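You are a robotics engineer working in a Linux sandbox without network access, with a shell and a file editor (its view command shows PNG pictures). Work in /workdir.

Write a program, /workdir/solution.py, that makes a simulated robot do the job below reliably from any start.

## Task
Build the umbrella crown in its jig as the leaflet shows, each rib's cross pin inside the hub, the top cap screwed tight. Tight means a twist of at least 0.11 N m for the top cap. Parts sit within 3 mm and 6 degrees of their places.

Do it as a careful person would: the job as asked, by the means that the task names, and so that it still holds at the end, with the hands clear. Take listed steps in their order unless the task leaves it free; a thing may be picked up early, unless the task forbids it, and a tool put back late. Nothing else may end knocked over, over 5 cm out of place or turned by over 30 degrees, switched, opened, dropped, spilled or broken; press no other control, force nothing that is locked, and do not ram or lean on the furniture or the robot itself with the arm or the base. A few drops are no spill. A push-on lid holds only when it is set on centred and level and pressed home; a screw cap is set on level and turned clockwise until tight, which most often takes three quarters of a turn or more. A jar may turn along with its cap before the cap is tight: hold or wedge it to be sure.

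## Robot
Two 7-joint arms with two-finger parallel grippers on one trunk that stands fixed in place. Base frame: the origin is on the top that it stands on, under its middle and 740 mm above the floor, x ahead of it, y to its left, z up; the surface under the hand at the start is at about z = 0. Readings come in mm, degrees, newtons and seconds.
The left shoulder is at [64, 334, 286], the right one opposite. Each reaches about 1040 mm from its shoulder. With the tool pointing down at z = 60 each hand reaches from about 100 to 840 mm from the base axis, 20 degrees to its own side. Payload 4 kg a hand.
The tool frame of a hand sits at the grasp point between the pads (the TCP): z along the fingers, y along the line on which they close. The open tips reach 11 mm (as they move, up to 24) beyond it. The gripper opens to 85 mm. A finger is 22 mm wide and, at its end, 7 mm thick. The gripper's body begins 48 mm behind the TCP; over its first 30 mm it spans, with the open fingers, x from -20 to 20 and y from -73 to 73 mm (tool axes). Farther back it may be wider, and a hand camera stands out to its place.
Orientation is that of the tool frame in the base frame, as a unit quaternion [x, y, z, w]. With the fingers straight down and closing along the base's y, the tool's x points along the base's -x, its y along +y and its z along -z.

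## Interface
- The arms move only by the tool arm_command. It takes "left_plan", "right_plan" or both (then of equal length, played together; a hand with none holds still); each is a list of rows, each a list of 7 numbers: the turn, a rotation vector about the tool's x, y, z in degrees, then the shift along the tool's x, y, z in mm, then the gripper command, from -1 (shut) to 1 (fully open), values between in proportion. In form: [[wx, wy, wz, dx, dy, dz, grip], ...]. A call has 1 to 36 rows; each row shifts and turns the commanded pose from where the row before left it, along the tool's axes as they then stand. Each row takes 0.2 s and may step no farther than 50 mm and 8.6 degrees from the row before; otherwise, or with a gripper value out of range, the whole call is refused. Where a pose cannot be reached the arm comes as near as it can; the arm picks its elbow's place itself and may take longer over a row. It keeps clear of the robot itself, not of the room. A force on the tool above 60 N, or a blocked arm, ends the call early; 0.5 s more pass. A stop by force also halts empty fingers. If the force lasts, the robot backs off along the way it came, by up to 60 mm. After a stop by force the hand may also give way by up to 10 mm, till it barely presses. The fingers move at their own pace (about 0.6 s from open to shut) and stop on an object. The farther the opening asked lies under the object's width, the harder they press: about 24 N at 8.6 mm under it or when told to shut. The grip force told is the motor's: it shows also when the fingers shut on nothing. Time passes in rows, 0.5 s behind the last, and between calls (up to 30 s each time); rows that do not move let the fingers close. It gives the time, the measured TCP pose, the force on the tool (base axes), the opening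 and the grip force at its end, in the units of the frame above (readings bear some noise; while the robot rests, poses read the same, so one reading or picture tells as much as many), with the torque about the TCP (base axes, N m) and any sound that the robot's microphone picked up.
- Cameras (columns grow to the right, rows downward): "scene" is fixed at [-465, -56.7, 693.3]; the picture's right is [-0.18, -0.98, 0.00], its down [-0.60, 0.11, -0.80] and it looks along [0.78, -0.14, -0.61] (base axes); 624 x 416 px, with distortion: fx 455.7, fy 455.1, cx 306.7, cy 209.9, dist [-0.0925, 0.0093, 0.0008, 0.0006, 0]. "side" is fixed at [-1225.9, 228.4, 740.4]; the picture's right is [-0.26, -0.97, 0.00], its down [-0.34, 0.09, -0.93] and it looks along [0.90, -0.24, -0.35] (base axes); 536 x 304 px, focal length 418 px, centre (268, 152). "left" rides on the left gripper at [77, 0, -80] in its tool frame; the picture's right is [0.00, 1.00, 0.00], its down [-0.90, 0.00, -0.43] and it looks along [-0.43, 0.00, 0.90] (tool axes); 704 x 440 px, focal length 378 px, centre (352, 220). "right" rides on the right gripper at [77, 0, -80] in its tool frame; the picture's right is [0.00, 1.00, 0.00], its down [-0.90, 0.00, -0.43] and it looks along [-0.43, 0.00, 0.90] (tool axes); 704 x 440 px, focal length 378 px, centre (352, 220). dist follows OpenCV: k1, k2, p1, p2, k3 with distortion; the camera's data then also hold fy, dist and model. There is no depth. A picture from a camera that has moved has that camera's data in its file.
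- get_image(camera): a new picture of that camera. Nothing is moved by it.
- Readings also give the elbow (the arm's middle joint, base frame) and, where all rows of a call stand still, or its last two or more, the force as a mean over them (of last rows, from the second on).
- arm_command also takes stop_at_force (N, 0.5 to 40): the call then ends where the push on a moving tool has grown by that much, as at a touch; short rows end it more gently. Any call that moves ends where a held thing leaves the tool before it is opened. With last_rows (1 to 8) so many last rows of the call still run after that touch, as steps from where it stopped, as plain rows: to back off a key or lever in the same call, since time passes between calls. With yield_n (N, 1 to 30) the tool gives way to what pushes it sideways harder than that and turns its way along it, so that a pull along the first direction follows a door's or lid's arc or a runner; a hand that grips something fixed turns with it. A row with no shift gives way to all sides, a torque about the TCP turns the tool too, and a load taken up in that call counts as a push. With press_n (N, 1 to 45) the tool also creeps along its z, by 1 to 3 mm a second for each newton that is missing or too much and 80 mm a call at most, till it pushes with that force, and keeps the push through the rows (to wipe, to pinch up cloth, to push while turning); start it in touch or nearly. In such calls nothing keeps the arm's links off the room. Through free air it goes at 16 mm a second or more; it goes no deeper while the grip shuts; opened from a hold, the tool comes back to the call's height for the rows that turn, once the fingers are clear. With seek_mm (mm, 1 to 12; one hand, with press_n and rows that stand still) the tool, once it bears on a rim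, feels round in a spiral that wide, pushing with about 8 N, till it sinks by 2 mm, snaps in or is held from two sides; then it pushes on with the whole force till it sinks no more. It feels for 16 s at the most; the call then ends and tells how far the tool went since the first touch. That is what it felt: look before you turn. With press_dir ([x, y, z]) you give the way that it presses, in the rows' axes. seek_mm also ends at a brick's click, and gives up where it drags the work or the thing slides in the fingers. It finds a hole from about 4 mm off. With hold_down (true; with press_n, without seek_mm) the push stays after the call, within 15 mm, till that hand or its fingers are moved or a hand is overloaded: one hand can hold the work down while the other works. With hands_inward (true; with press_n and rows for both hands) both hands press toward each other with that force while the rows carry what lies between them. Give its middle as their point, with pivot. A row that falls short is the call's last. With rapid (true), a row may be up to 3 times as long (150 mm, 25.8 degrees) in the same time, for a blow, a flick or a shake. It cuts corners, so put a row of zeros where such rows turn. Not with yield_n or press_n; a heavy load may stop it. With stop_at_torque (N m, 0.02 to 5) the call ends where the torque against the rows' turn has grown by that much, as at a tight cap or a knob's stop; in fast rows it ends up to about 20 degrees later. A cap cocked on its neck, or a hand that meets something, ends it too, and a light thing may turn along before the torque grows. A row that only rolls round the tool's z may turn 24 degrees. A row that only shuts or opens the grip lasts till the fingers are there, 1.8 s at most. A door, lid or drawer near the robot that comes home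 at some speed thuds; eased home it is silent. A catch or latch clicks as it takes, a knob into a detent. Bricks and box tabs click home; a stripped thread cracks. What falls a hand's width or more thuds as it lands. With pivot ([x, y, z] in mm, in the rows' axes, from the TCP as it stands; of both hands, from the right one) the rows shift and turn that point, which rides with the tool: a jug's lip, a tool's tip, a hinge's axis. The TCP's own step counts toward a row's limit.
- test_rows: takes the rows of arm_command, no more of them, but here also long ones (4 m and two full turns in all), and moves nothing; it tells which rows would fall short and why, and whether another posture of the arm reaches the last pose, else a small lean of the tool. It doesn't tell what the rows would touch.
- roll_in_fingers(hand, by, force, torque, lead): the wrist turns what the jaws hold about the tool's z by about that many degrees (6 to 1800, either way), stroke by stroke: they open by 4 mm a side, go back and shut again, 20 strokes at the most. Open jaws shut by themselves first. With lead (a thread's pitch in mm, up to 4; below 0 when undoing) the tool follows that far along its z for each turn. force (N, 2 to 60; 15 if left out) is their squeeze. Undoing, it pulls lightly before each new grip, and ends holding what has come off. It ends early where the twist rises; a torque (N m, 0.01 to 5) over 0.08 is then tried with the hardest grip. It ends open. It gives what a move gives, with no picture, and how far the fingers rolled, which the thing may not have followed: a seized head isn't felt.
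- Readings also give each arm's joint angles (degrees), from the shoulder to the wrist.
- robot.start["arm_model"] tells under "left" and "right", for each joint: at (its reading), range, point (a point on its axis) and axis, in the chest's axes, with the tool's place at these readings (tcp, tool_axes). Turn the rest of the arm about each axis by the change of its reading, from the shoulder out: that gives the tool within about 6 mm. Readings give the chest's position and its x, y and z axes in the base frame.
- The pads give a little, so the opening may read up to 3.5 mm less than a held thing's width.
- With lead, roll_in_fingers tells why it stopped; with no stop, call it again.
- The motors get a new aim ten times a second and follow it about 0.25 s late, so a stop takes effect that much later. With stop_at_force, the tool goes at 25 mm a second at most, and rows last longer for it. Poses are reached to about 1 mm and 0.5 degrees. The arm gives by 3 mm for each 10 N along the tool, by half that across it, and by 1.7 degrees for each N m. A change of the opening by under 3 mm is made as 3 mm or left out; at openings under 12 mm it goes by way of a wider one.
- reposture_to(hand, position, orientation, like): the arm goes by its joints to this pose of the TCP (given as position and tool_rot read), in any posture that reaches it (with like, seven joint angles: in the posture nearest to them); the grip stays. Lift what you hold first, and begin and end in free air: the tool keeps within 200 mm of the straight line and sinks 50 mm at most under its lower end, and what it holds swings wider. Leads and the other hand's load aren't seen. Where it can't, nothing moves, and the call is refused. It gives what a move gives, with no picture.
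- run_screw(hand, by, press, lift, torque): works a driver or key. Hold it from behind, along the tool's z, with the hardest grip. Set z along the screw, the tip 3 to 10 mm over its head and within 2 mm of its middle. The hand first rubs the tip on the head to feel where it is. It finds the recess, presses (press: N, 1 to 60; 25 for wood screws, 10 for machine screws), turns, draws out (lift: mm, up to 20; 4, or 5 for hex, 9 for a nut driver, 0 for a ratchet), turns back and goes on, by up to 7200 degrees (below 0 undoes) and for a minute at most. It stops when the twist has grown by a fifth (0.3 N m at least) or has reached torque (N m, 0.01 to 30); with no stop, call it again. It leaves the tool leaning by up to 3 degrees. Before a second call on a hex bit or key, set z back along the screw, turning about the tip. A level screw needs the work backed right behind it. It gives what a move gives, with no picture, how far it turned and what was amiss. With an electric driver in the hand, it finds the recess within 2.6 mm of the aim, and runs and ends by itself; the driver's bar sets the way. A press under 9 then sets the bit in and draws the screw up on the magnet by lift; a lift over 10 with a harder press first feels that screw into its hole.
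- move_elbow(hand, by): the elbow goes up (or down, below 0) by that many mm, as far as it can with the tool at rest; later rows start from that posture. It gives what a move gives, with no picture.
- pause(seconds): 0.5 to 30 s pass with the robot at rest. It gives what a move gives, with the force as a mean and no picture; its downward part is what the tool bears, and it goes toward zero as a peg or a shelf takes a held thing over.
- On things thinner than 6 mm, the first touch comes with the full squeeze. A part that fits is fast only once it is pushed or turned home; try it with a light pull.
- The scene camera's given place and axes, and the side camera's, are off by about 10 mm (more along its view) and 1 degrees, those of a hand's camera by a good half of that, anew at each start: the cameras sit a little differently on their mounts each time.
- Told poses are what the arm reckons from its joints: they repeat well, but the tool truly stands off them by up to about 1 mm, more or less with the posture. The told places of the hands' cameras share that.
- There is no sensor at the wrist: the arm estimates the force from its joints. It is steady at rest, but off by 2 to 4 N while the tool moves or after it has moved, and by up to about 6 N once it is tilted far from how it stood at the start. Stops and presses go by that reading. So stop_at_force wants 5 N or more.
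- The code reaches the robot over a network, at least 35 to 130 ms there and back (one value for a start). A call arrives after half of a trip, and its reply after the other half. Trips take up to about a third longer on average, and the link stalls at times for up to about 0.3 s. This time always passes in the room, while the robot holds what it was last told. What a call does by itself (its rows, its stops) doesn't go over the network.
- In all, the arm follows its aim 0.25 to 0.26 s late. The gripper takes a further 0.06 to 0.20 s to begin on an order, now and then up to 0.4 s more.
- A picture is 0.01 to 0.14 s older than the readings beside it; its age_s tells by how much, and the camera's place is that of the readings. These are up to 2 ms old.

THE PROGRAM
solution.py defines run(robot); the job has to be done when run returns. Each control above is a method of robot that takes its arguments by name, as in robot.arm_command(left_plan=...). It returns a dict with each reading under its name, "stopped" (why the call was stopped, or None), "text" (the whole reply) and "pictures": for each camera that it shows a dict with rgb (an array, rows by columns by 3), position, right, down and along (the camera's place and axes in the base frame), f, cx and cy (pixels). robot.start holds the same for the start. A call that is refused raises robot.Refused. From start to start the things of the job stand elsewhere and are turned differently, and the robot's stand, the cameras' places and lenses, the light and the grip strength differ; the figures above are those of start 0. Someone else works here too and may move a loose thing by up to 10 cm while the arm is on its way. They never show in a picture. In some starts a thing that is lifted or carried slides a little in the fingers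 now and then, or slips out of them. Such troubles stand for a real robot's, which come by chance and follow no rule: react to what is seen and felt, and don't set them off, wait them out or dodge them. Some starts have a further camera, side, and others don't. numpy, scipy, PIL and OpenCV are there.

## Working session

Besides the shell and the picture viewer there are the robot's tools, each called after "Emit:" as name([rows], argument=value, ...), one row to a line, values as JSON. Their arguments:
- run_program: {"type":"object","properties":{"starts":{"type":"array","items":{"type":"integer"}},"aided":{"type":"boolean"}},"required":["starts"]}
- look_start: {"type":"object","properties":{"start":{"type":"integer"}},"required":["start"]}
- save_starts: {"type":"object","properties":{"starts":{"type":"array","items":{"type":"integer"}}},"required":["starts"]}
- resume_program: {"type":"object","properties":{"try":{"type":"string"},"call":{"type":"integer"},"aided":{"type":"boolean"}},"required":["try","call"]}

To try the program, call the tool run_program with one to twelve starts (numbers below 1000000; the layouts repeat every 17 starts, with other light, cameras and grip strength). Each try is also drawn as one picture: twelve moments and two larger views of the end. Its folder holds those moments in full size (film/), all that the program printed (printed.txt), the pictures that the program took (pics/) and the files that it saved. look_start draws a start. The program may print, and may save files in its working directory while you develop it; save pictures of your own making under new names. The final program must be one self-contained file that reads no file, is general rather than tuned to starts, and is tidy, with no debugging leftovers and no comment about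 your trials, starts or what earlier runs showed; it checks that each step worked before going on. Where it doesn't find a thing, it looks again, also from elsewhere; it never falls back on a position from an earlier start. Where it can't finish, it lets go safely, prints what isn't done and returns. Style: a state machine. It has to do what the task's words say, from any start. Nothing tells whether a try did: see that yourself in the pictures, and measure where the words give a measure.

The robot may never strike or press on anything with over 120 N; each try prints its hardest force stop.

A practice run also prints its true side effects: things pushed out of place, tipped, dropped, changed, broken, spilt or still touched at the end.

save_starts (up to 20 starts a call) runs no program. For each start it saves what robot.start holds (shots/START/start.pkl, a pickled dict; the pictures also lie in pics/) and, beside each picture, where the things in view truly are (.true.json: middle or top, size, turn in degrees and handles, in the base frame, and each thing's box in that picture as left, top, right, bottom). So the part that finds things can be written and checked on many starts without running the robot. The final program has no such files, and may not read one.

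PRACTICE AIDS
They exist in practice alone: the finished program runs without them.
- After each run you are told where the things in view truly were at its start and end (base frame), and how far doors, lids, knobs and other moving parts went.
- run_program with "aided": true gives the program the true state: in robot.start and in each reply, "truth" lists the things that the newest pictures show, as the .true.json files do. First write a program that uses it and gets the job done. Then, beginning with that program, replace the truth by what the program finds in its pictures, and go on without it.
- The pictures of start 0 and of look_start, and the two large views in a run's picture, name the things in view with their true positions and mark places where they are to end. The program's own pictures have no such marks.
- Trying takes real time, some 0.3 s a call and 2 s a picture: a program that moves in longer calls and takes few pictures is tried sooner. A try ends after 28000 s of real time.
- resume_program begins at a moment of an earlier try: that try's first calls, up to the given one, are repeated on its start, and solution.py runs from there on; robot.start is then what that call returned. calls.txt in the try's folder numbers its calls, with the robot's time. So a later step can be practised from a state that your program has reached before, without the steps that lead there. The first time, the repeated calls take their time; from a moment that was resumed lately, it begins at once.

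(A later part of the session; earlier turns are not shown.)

```bash
cd /workdir && wc -l src/*.py && cat src/a_head.py src/b_view.py src/c_shapes.py
```

```text
   118 src/a_head.py
   244 src/b_view.py
   268 src/c_shapes.py
   484 src/d_find.py
   214 src/e_arm.py
   219 src/f_plan.py
   111 src/g_move.py
   521 src/h_job.py
  2179 total
"""Builds the umbrella crown in its jig with either hand, guided by the hand cameras.

Order of the leaflet: shaft, runner, spring, hub, six ribs, lock plate, washer, top cap.
Lengths are in mm, angles in degrees, poses in the base frame unless said otherwise.
"""
from collections import namedtuple
from contextlib import suppress
from copy import copy
from functools import cached_property, lru_cache
from itertools import product

import cv2
import numpy as np
from scipy.ndimage import gaussian_filter1d, map_coordinates, maximum_filter, median_filter, uniform_filter
from scipy.spatial import ConvexHull
from scipy.spatial.transform import Rotation

# ---------------------------------------------------------------- geometry

UP = np.array([0.0, 0.0, 1.0])
FLAT = np.array([1.0, 1.0, 0.0])


def vec(*values):
    return np.array(values, float)


def norm(v):
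    return np.linalg.norm(v, axis=-1)


def unit(v):
    return v / (norm(v)[..., None] + 1e-12)


def turn(vector):
    """Matrix of a rotation vector."""
    return cv2.Rodrigues(np.radians(np.asarray(vector, float)))[0]


def turn_z(angle):
    return turn([0, 0, angle])


def turn_of(matrix):
    """Rotation vector of a matrix."""
    return np.degrees(Rotation.from_matrix(matrix).as_rotvec())


def bearing(v):
    return float(np.degrees(np.arctan2(v[1], v[0])))


def angle_between(a, b):
    return float(np.degrees(np.arccos(np.clip(unit(a) @ unit(b), -1, 1))))


def angle_about(axis, a, b):
    """The turn about a unit axis that brings a nearest to b."""
    return float(np.degrees(np.arctan2(axis @ np.cross(a, b), a @ b - (a @ axis) * (b @ axis))))


def wrap(angle, period=360):
    return (angle + period / 2) % period - period / 2


def heading(angle):
    return vec(np.cos(np.radians(angle)), np.sin(np.radians(angle)), 0)


class Pose:
    """A rigid placement: position p and axes R."""

    def __init__(self, p=(0, 0, 0), R=None):
        self.p = np.array(p, float)
        self.R = np.eye(3) if R is None else np.array(R, float)

    def __matmul__(self, other):
        return Pose(self.apply(other.p), self.R @ other.R)

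    def apply(self, points):
        return np.asarray(points, float) @ self.R.T + self.p

    def local(self, points):
        return (np.asarray(points, float) - self.p) @ self.R

    def inverse(self):
        return Pose(-self.R.T @ self.p, self.R.T)

    def shifted(self, shift):
        return Pose(self.p + shift, self.R)

    def at_height(self, z):
        return Pose([self.p[0], self.p[1], z], self.R)

    @property
    def yaw(self):
        return bearing(self.R[:, 0])

    @property
    def tilt(self):
        """How far the z axis is from plumb, whether it points up or down."""
        return 90 - abs(90 - angle_between(self.R[:, 2], UP))

    def spun(self, point, vector):
        """Turned about a point by a rotation vector."""
        return Pose(point, turn(vector)) @ self.shifted(-np.asarray(point))


def upright(p, yaw=0.0):
    return Pose(p, turn_z(yaw))


def tool_down(yaw, lean=0.0):
    """Axes of a tool that points down, its camera looking toward yaw, leaning that way."""
    return turn_z(yaw) @ turn([0, -lean, 0]) @ np.diag([-1.0, 1.0, -1.0])


# ---------------------------------------------------------------- pictures and edge fitting

CAMERA = Pose([77, 0, -79.6], [[0, -0.9026, -0.4305], [1, 0, 0], [0, -0.4305, 0.9026]])


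def tip_reach(gap):
    """How far the finger tips stand beyond the TCP at an opening."""
    return float(np.interp(gap, [0, 9, 26, 40, 55, 70, 85], [24.3, 24.4, 24.0, 22.7, 20.2, 16.4, 11]))


def behind_box(points, eye, low, high):
    """Which points an axis-aligned box hides from the eye."""
    way = eye - points
    way = np.where(np.abs(way) < 1e-9, 1e-9, way)
    a, b = (np.asarray(low) - points) / way, (np.asarray(high) - points) / way
    enter, leave = np.minimum(a, b).max(-1), np.maximum(a, b).min(-1)
    return (leave > np.maximum(enter, 0)) & (enter < 1)


def behind_drum(points, eye, radius, bottom, top):
    """Which points a cylinder on the z axis hides from the eye."""
    way = eye - points
    rise = np.where(np.abs(way[:, 2]) < 1e-9, 1e-9, way[:, 2])
    a, b = (bottom - points[:, 2]) / rise, (top - points[:, 2]) / rise
    first, last = np.maximum(np.minimum(a, b), 0), np.minimum(np.maximum(a, b), 1)
    nearest = -(points[:, :2] * way[:, :2]).sum(1) / (norm(way[:, :2]) ** 2 + 1e-9)
    t = np.clip(nearest, first, np.maximum(first, last))
    return (last > first) & (norm(points[:, :2] + t[:, None] * way[:, :2]) < radius)


class View:
    """One picture of a hand camera, with the places of the camera and of the fingers."""

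    def __init__(self, picture, hand, tcp, gap, mount):
        self.hand, self.gap = hand, gap
        self.rgb = picture["rgb"].astype(np.float32)
        self.focal, self.centre = picture["f"], vec(picture["cx"], picture["cy"])
        u, _, vt = np.linalg.svd(np.stack([picture[k] for k in ("right", "down", "along")], 1))
        self.tool = Pose(tcp, u @ vt @ CAMERA.R.T)
        self.set_mount(mount)

    def set_mount(self, mount):
        """Corrects the told camera pose by how the camera truly sits on its mount."""
        self.camera = self.tool @ CAMERA @ Pose(mount[:3], turn(mount[3:]))

    def project(self, points):
        q = self.camera.local(points)
        return self.centre + self.focal * q[..., :2] / np.maximum(q[..., 2:], 1.0)

    def on_level(self, pixels, z):
        """The points at height z that these pixels show."""
        d = (np.asarray(pixels, float) - self.centre) / self.focal
        rays = np.concatenate([d, np.ones_like(d[..., :1])], -1) @ self.camera.R.T
        return self.camera.p + rays * (z - self.camera.p[2]) / np.minimum(rays[..., 2:], -1e-3)

    def sees(self, points, border=5):
        """Which points lie in the picture and not behind a finger."""
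        size = vec(*self.rgb.shape[1::-1])
        pixels = self.project(points)
        seen = ((pixels > border) & (pixels < size - 1 - border)).all(-1)
        seen &= self.camera.local(points)[..., 2] > 30
        local, eye = self.tool.local(points), self.tool.local(self.camera.p)
        tip, inner = tip_reach(self.gap), self.gap / 2
        for side in (vec(1, 1, 1), vec(1, -1, 1)):
            for low, high in (([-12, inner + 0.3, tip - 40], [12, inner + 9, tip + 1]),
                              ([-9, inner + 8, tip - 40], [9, inner + 16, tip - 3]),
                              ([-21, inner - 2, -70], [21, inner + 50, tip - 36])):
                seen &= ~behind_box(local * side, eye * side, low, high)
        return seen

    def sample(self, pixels, image=None):
        image = self.rgb if image is None else image
        flat = np.asarray(pixels, np.float32).reshape(-1, 2)
        grid = np.pad(flat, ((0, -len(flat) % 1024), (0, 0))).reshape(-1, 1024, 2)
        out = cv2.remap(image, grid, None, cv2.INTER_LINEAR, borderMode=cv2.BORDER_REPLICATE)
        return out.reshape(grid.shape[0] * 1024, -1)[:len(flat)].reshape(*np.shape(pixels)[:-1], -1)

    def normals(self, points, tangents):
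        """Pixels of edge points, and the edges' normals there (to the inside of an outline)."""
        pixels = self.project(points)
        along = unit(self.project(points + 0.1 * tangents) - pixels)
        return pixels, np.stack([along[:, 1], -along[:, 0]], 1)

    @cached_property
    def slopes(self):
        """Colour change per pixel along columns and along rows."""
        soft = cv2.GaussianBlur(self.rgb, (0, 0), 1.0)
        return [cv2.Sobel(soft, cv2.CV_32F, i, 1 - i, scale=1 / 8) for i in (1, 0)]

    @cached_property
    def clear(self):
        """1 at the pixels that no finger covers."""
        height, width = self.rgb.shape[:2]
        pixels = np.stack(np.meshgrid(np.arange(2, width, 4), np.arange(2, height, 4)), -1)
        rays = np.dstack([(pixels - self.centre) / self.focal, np.ones(pixels.shape[:2])])
        seen = self.sees(self.camera.apply(300 * rays), 0).astype(np.float32)
        return cv2.resize(cv2.erode(seen, np.ones((3, 3))), (width, height))

    @cached_property
    def tints(self):
        """Each pixel's log brightness, redness and blueness against the bench round it."""
        red, green, blue = cv2.split(np.log(cv2.GaussianBlur(self.rgb, (0, 0), 0.7) + 4))
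        tints = np.dstack([green, red - green, blue - green])
        wood = (green > 3.6) & (np.abs(red - green - 0.28) < 0.2) & (np.abs(blue - green + 0.3) < 0.2)
        usual = np.median(tints[wood], 0) if wood.sum() > 2000 else vec(4.5, 0.26, -0.29)
        sums = cv2.resize(np.dstack([tints - usual, green * 0 + 1]) * wood[..., None], None,
                          fx=1 / 8, fy=1 / 8, interpolation=cv2.INTER_AREA)
        sums = cv2.resize(cv2.GaussianBlur(sums, (0, 0), 5), green.shape[::-1])
        return (tints - usual - sums[..., :3] / (sums[..., 3:] + 0.05)).astype(np.float32)

    def painted(self, mask):
        """The same view, showing a mask in place of the picture."""
        view = copy(self)
        view.rgb = cv2.merge([np.float32(60 * cv2.GaussianBlur(mask, (0, 0), 1.2))] * 3)
        view.__dict__.pop("slopes", None)
        return view

    def covered(self, bodies):
        """1 at the pixels that convex bodies cover, each given by points that span it."""
        mask = np.zeros(self.rgb.shape[:2], np.uint8)
        for points in bodies:
            points = points[self.camera.local(points)[:, 2] > 20]
            if len(points):
                cv2.fillConvexPoly(mask, cv2.convexHull(np.int32(8 * self.project(points))), 1, shift=3)
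        return mask

    def find_edges(self, points, tangents, inks, reach):
        """The strongest edge across each model edge point, within reach pixels."""
        pixels, across = self.normals(points, tangents)
        along = np.stack([-across[:, 1], across[:, 0]], 1)
        steps = np.arange(-reach - 3, reach + 3.01, 0.5)
        grid = (pixels[:, None, None] + steps[:, None, None] * across[:, None, None]
                + np.arange(-2.0, 3.0)[:, None] * along[:, None, None])
        slope = 2 * gaussian_filter1d(self.sample(grid).mean(2), 1.5, axis=1, order=1)
        power = contrast(slope, inks[:, None])
        peak = np.zeros(power.shape, bool)
        peak[:, 6:-6] = (power[:, 6:-6] >= power[:, 5:-7]) & (power[:, 6:-6] >= power[:, 7:-5])
        merit = np.where(peak, np.maximum(power, 0) * np.exp(-0.5 * (steps / reach) ** 2), -1)
        k, i = merit[:, 6:-6].argmax(1) + 6, np.arange(len(points))
        a, b, c = power[i, k - 1], power[i, k], power[i, k + 1]
        offset = steps[k] + np.clip(0.25 * (a - c) / np.minimum(a - 2 * b + c, -1e-6), -0.5, 0.5)
        weight = np.where(peak[i, k], np.clip((b - 2) / 5, 0, 1), 0)
        return pixels + offset[:, None] * across, across, weight


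def contrast(slope, inks):
    """Edge strength: along the expected colour step where one is given, else of any kind."""
    return np.where(inks.any(-1), (slope * inks).sum(-1), norm(slope))


Fit = namedtuple("Fit", "pose support count")


def visible_edges(view, shape, pose, screen=None):
    """The edge points of a shape that a view can show: places, tangents and colour steps."""
    points, tangents, inks = shape.outline(pose.local(view.camera.p))
    world = pose.apply(points)
    seen = view.sees(world)
    if screen is not None:
        seen &= ~screen(world, view.camera.p)
    return points[seen], tangents[seen], inks[seen]


def scan(view, shape, pose, shifts, screen=None):
    """How well the shape's edges match the picture at each shift of its pose (0 to 1)."""
    points, tangents, inks = visible_edges(view, shape, pose, screen)
    if len(points) < 8:
        return np.zeros(len(shifts))
    keep = np.linspace(0, len(points) - 1, min(len(points), 120)).astype(int)
    points, inks = pose.apply(points[keep]), inks[keep]
    across = view.normals(points, tangents[keep] @ pose.R.T)[1]
    pixels = view.project(points + shifts[:, None])
    du, dv = (view.sample(pixels, slope) for slope in view.slopes)
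    nu, nv = across[:, :1], across[:, 1:]
    normal, lateral = contrast(du * nu + dv * nv, inks), norm(dv * nu - du * nv)
    return (np.maximum(normal - lateral, 0) / (np.abs(normal) + lateral + 5)).mean(1)


def match_edges(view, shape, pose, reach, screen=None):
    """A view, the shape's edge points in it, and for each the edge found, its normal and weight."""
    points, tangents, inks = visible_edges(view, shape, pose, screen)
    if not len(points):
        return view, points, np.zeros((0, 2)), np.zeros((0, 2)), np.zeros(0)
    return (view, points, *view.find_edges(pose.apply(points), tangents @ pose.R.T, inks, reach))


def solve(residuals, start, spread, weight, scale):
    """Robust least squares; spread tells how far each unknown may be from zero."""
    x, free = start.copy(), np.flatnonzero(spread)
    for _ in range(3):
        r = residuals(x)
        slope = np.stack([(residuals(x + 0.01 * np.eye(len(x))[i]) - r) / 0.01 for i in free], 1)
        w = weight / (1 + (r / scale) ** 2) / (2 * scale) ** 2
        prior = 1 / spread[free] ** 2
        x[free] -= np.linalg.solve(slope.T @ (slope * w[:, None]) + np.diag(prior),
                                   slope.T @ (w * r) + prior * x[free])
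    return x


def fit(views, shape, start, spread, axes=None, screen=None, reaches=(4, 2.5, 1.5, 1.5)):
    """Refines a pose on the edges; spread is its freedom (3 shifts, 3 turns) along the axes."""
    axes = np.eye(3) if axes is None else axes

    def placed(x):
        return Pose(start.p + axes @ x[:3], turn(axes @ x[3:]) @ start.R)

    def residuals(x):
        pose = placed(x)
        return np.concatenate([((view.project(pose.apply(points)) - found) * across).sum(1)
                               for view, points, found, across, _ in matches])

    x = np.zeros(6)
    for reach in reaches:
        matches = [match_edges(view, shape, placed(x), reach, screen) for view in views]
        if sum(len(m[1]) for m in matches) < 8:
            return Fit(start, 0.0, 0)
        weight = np.concatenate([m[4] for m in matches])
        x = solve(residuals, x, np.array(spread, float), weight, max(0.35, reach / 4))
    return Fit(placed(x), float((weight * (np.abs(residuals(x)) < 0.8)).mean()), len(weight))


def grid(*spans, axes=None):
    """Shifts on a lattice; each span is (half width, step) along one axis."""
    lines = [np.arange(-round(h / s), round(h / s) + 1) * s if h else [0.0] for h, s in spans]
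    shifts = np.stack(np.meshgrid(*lines, indexing="ij"), -1).reshape(-1, 3)
    return shifts if axes is None else shifts @ axes.T


def best_matches(views, shape, poses, shifts, screen=None):
    """Each of the poses at the best of the shifts, the best of them first."""
    scores = np.zeros((len(poses), len(shifts)))
    for view in views:
        across = np.linalg.svd((poses[0].p - view.camera.p)[None])[2][1:]
        pixel = norm(poses[0].p - view.camera.p) / view.focal
        _, distinct, index = np.unique(np.round(shifts @ across.T / pixel) @ [1, 1e4],
                                       return_index=True, return_inverse=True)
        scores += np.array([scan(view, shape, pose, shifts[distinct], screen) for pose in poses])[:, index]
    return [poses[i].shifted(shifts[scores[i].argmax()]) for i in np.argsort(-scores.max(1))]


def best_match(view, shape, poses, shifts, screen=None):
    return best_matches([view], shape, poses, shifts, screen)[0]


# ---------------------------------------------------------------- shapes of the things
# A shape gives its edges as seen from an eye in its own frame: points, tangents that run
# counter-clockwise round it, and the colour step expected on the way in (zeros for any).

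ANY = np.zeros(3)
LIGHTER, DARKER, BLUER = unit(vec(1, 1, 1)), unit(vec(-1, -1, -1)), unit(vec(-3, 0, 2))


def ring(radius, z, ink=ANY, pitch=1.2):
    angles = np.linspace(0, 2 * np.pi, int(max(16, 2 * np.pi * radius / pitch)), endpoint=False)
    c, s, o = np.cos(angles), np.sin(angles), np.zeros(len(angles))
    return np.stack([radius * c, radius * s, o + z], 1), np.stack([-s, c, o], 1), o[:, None] + ink


def line(a, b, ink=ANY, pitch=1.2):
    a, b = np.asarray(a, float), np.asarray(b, float)
    n = int(max(1, norm(b - a) / pitch))
    t = (np.arange(n)[:, None] + 0.5) / n
    return a + t * (b - a), 0 * t + unit(b - a), 0 * t + ink


def join(edges):
    return tuple(np.concatenate(part) for part in zip(*edges))


def polygon(corners, z, ink=ANY, pitch=1.2, trim=0.6):
    points = np.array([[x, y, z] for x, y in corners], float)
    return join([line(a + trim * unit(b - a), b - trim * unit(b - a), ink, pitch)
                 for a, b in zip(points, np.roll(points, -1, 0))])


def moved(edges, pose):
    return pose.apply(edges[0]), edges[1] @ pose.R.T, edges[2]


def only(edges, keep):
    return tuple(part[keep] for part in edges)


def underneath(edges):
    """The same marks for a face that looks down."""
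    return edges[0], -edges[1], edges[2]


def flanks(corners, bottom, top, eye, ink=ANY, pitch=1.2):
    """The two upright edges that bound a convex prism for the eye."""
    rays = np.asarray(corners, float) - eye[:2]
    middle = rays.mean(0)
    angles = np.arctan2(middle[0] * rays[:, 1] - middle[1] * rays[:, 0], rays @ middle)
    right, left = corners[angles.argmin()], corners[angles.argmax()]
    return join([line([*right, bottom], [*right, top], ink, pitch),
                 line([*left, top], [*left, bottom], ink, pitch)])


def rectangle(x0, x1, half_width):
    return np.array([[x0, -half_width], [x1, -half_width], [x1, half_width], [x0, half_width]], float)


def bar(x0, x1, half_width, bottom, top, **options):
    return Block((rectangle(x0, x1, half_width), bottom), (rectangle(x0, x1, half_width), top), **options)


def bore(radius, bottom, top):
    """The two mouths of a hole along z."""
    return [ring(radius, top, DARKER, 0.5), underneath(ring(radius, bottom, DARKER, 0.5))]


class Drum:
    """An upright cylinder."""

    def __init__(self, radius, bottom, top, ink=ANY):
        self.radius, self.bottom, self.top, self.ink = radius, bottom, top, ink
        self.rims = join([ring(radius, top, ink), ring(radius, bottom, ink)])
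        self.points, self.corners = self.rims[0], ring(radius, 0, pitch=0.3)[0][:, :2]

    def hides(self, points, eye, grown):
        return behind_drum(points, eye, self.radius + grown, self.bottom - grown, self.top + grown)

    def distance(self, points):
        aside = norm(points[:, :2]) - self.radius
        above = np.maximum(points[:, 2] - self.top, self.bottom - points[:, 2])
        return np.where((aside > 0) & (above > 0), np.hypot(aside, above), np.maximum(aside, above))

    def edges(self, eye):
        if norm(eye[:2]) < 2 * self.radius or self.top - self.bottom < 3:
            return self.rims
        return join([self.rims, flanks(self.corners, self.bottom, self.top, eye, self.ink)])


class Dome(Drum):
    """Half an ellipsoid on a level."""

    def __init__(self, radius, bottom, top):
        super().__init__(radius, bottom, top)
        self.points = np.vstack([ring(radius, bottom)[0], [top * UP]])

    def edges(self, eye):
        scale, centre = vec(self.radius, self.radius, self.top - self.bottom), self.bottom * UP
        sight = (eye - centre) / scale
        axes = np.linalg.svd(sight[None])[2][::-1].T
        points, tangents, inks = moved(ring(1, 0, pitch=1.2 / self.radius), Pose(sight / (sight @ sight), axes))
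        return join([ring(self.radius, self.bottom),
                     only((centre + points * scale, unit(tangents * scale), inks), points[:, 2] > 0.5)])

    def hides(self, points, eye, grown):
        return behind_drum(points, eye, 0.7 * self.radius, self.bottom, (self.bottom + self.top) / 2)


class Block:
    """A convex solid through outlines (corners, z), from the bottom up."""

    def __init__(self, *layers, yaw=0.0, ink=ANY, pitch=1.2):
        pose = upright([0, 0, 0], yaw)
        levels = [np.c_[corners, np.full(len(corners), z)] for corners, z in layers]
        self.planes = np.unique(ConvexHull(pose.apply(np.vstack(levels))).equations.round(5), axis=0)
        self.points = pose.apply(join([polygon(corners, z, ANY, pitch) for corners, z in layers]
                                      + [line(a, b, ANY, pitch) for low, high in zip(levels, levels[1:])
                                         for a, b in zip(low, high) if norm(b - a) > 2])[0])
        self.faces = np.argsort(-self.points @ self.planes[:, :3].T - self.planes[:, 3])[:, :2].T
        self.ink = ink

    def hides(self, points, eye, grown):
        normals, offsets = self.planes[:, :3], self.planes[:, 3] - grown
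        rate = (eye - points) @ normals.T
        t = -(points @ normals.T + offsets) / np.where(np.abs(rate) < 1e-9, 1e-9, rate)
        enter, leave = np.where(rate < 0, t, 0).max(1), np.where(rate >= 0, t, 1).min(1)
        return leave > np.maximum(enter, 0)

    def distance(self, points):
        beyond = points @ self.planes[:, :3].T + self.planes[:, 3]
        outside = np.maximum(beyond, 0)
        corner = norm(outside) ** 2 / (norm(outside @ self.planes[:, :3]) + 1e-9)
        return np.where(outside.any(1), np.maximum(corner, beyond.max(1)), beyond.max(1))

    def edges(self, eye):
        first, second = (self.planes[:, :3] @ eye + self.planes[:, 3] > 0)[self.faces]
        tangents = unit(np.cross(*self.planes[self.faces, :3])) * np.where(first, 1, -1)[:, None]
        return only((self.points, tangents, np.outer(first != second, self.ink)), first | second)


class Placed:
    """A shape at a pose, as a solid of a larger shape."""

    def __init__(self, shape, pose):
        self.shape, self.pose, self.points = shape, pose, pose.apply(shape.points)

    def hides(self, points, eye, grown):
        return self.shape.hides(self.pose.local(points), self.pose.local(eye), grown)

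    def distance(self, points):
        return self.shape.distance(self.pose.local(points))

    def edges(self, eye):
        return moved(self.shape.outline(self.pose.local(eye)), self.pose)


class Shape:
    """Solids and further marks on them."""

    def __init__(self, *solids, marks=()):
        self.solids, self.marks = solids, list(marks)

    def hides(self, points, eye, grown=0.0):
        return np.any([solid.hides(points, eye, grown) for solid in self.solids], 0)

    def distance(self, points):
        return np.min([solid.distance(points) for solid in self.solids], 0)

    def outline(self, eye):
        edges = join([solid.edges(eye) for solid in self.solids] + self.marks)
        return only(edges, ~self.hides(edges[0], eye, -0.02))

    def bodies(self, pose):
        return [pose.apply(solid.points) for solid in self.solids]

    @cached_property
    def points(self):
        """Points that span the shape."""
        return np.vstack([solid.points for solid in self.solids])


def hub_block(inner, half_slot, outer=17.65):
    """Outline of one of the blocks between the hub's slots."""
    corner = outer * heading(30 - np.degrees(np.arcsin(half_slot / outer)))[:2]
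    y = (inner / 2 - half_slot) / np.cos(np.pi / 6)
    return np.array([[inner, -y], corner * [1, -1], [outer, 0], corner, [inner, y]])


HEXAGON = np.array([5.2 * heading(60 * k)[:2] for k in range(6)])
SLOT = rectangle(-42.9, 37.6, 0.72)
STAND = Shape(bar(-24, 24, 24, 0, 6, ink=BLUER, pitch=2), Drum(11, 6, 26))
SHAFT = Shape(Block((HEXAGON, 0), (HEXAGON, 85), pitch=1.0), Drum(2.9, 85, 118))
RUNNER = Shape(Drum(12.6, 24, 32), Drum(8.55, 0, 24), Drum(9.5, 0, 1),
               marks=[ring(5.45, 32, pitch=0.5), ring(5.45, 0, pitch=0.5)])
SPRING = Shape(Drum(7, 0.3, 19.7), marks=bore(5.1, 0.3, 19.7))
HUB = Shape(Drum(9, 0, 13), Drum(17.9, 13, 15), Drum(6.4, 15, 19.7),
            *[Block((hub_block(11.2, 2.1), 15), (hub_block(11.2, 2.1), 19.4),
                    (hub_block(12.2, 3.1), 21), yaw=30 + 60 * k) for k in range(6)],
            marks=[ring(5.55, 21), ring(3.17, 21, DARKER, 0.5), underneath(polygon(1.06 * HEXAGON, 0, DARKER))])
PLATE = Shape(Drum(17, 0, 3.05), Drum(8.6, 3.05, 9), marks=bore(3.15, 0, 9))
WASHER = Shape(Drum(10.8, 0, 5.9), marks=bore(3.05, 0, 5.9))
CAP = Shape(Drum(13.55, 0, 13.9), Dome(12.9, 14.8, 18), marks=[underneath(ring(3.3, 0, DARKER, 0.5))])
RIB = Shape(bar(-54.5, 42.2, 1.9, 0.1, 5.9, ink=LIGHTER, pitch=2.5), bar(42.2, 55.8, 2.9, 0.7, 5.3, ink=DARKER),
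            Placed(Shape(Drum(1.3, -3.4, 3.4)), Pose([-55.5, 0, 3], turn([90, 0, 0]))),
            marks=[polygon(SLOT, 5.9, DARKER, 2.5, 0.3), underneath(polygon(SLOT, 0.1, DARKER, 2.5, 0.3))])
RIB_BULK = Shape(bar(-57, 57, 3, 0, 6, pitch=3))
DISC = Drum(112, 0, 10.4)
LEAFLET = Shape(Block((rectangle(0, 200, 215), 0), (rectangle(130, 145, 215), 270), pitch=50))
LEAFLET_FOOT = Shape(bar(-15, 200, 232, 0, 40, pitch=50))
ARM_BASE = Shape(Drum(50, 0, 340))
ARM_ROOM = Shape(Drum(62, 0, 200), Drum(72, 200, 360), Drum(52, 360, 700))
MAST = Shape(Drum(52, 0, 120), Block((rectangle(-40, 40, 30), 100), (rectangle(-440, -360, 30), 700), pitch=50))


class Jig(Shape):
    """The blue disc with its socket and six forked posts; x points to a post."""

    RADIUS, FLOOR, SOCKET = 112.0, 12.0, 34.0
    POST = rectangle(88.4, 100, 8)

    def __init__(self):
        super().__init__(Drum(15, 0, self.SOCKET),
                         *[Block((self.POST, 0), (self.POST, 113), yaw=60 * k) for k in range(6)])

    def outline(self, eye):
        sectors = [upright([0, 0, 0], 60 * k) for k in range(6)]
        edges = join([ring(self.RADIUS, self.FLOOR, BLUER, 6), ring(15, self.SOCKET, LIGHTER, 2.5)]
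                     + [moved(flanks(self.POST, 16, 90, s.local(eye), ANY, 5), s) for s in sectors])
        return only(edges, ~self.hides(edges[0], eye, -0.05))


JIG = Jig()


def match_jig(view, near):
    """Fits the jig to one view, starting from a rough place."""
    pose = near
    for spread, yaws in (((24, 2), np.arange(0, 60, 3)), ((3, 0.7), np.arange(-3, 3.1, 1))):
        poses = [upright(pose.p + z * UP, pose.yaw + yaw) for yaw in yaws for z in (-5, 0, 5)]
        pose = best_match(view, JIG, poses, grid(spread, spread, (0, 1)))
    return fit([view], JIG, pose, [10, 10, 10, 2, 2, 5], reaches=(8, 5, 3, 2))


def calibrate(views, near):
    """Finds how the camera sits on its mount, and the jig's pose, from views of the jig."""
    poses = [match_jig(view, near).pose for view in views]
    start = upright(np.mean([pose.p for pose in poses], 0) * [1, 1, 0], poses[0].yaw)
    poses = [pose @ upright([0, 0, 0], 60 * round((start.yaw - pose.yaw) / 60)) for pose in poses]

    def placed(x):
        for view in views:
            view.set_mount(x[:6])
        return upright(start.p + [x[6], x[7], 0], start.yaw + x[8])

    def residuals(x):
        pose = placed(x)
        return np.concatenate([((view.project(pose.apply(points)) - found) * across).sum(1)
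                               for view, points, found, across, _ in matches])

    x, spread = np.zeros(9), vec(8, 8, 8, 1, 1, 1, 20, 20, 5)
    for reach, scale in ((2, 6), (3, 1), (2, 0.4), (1.5, 0.35)):
        matches = [match_edges(view, JIG, pose, reach) for view, pose in zip(views, poses)]
        weight = np.concatenate([m[4] for m in matches])
        x = solve(residuals, x, spread, weight, scale)
        poses = [placed(x)] * len(views)
    return x[:6], Fit(poses[0], float((weight * (np.abs(residuals(x)) < 0.8)).mean()), len(weight))
```

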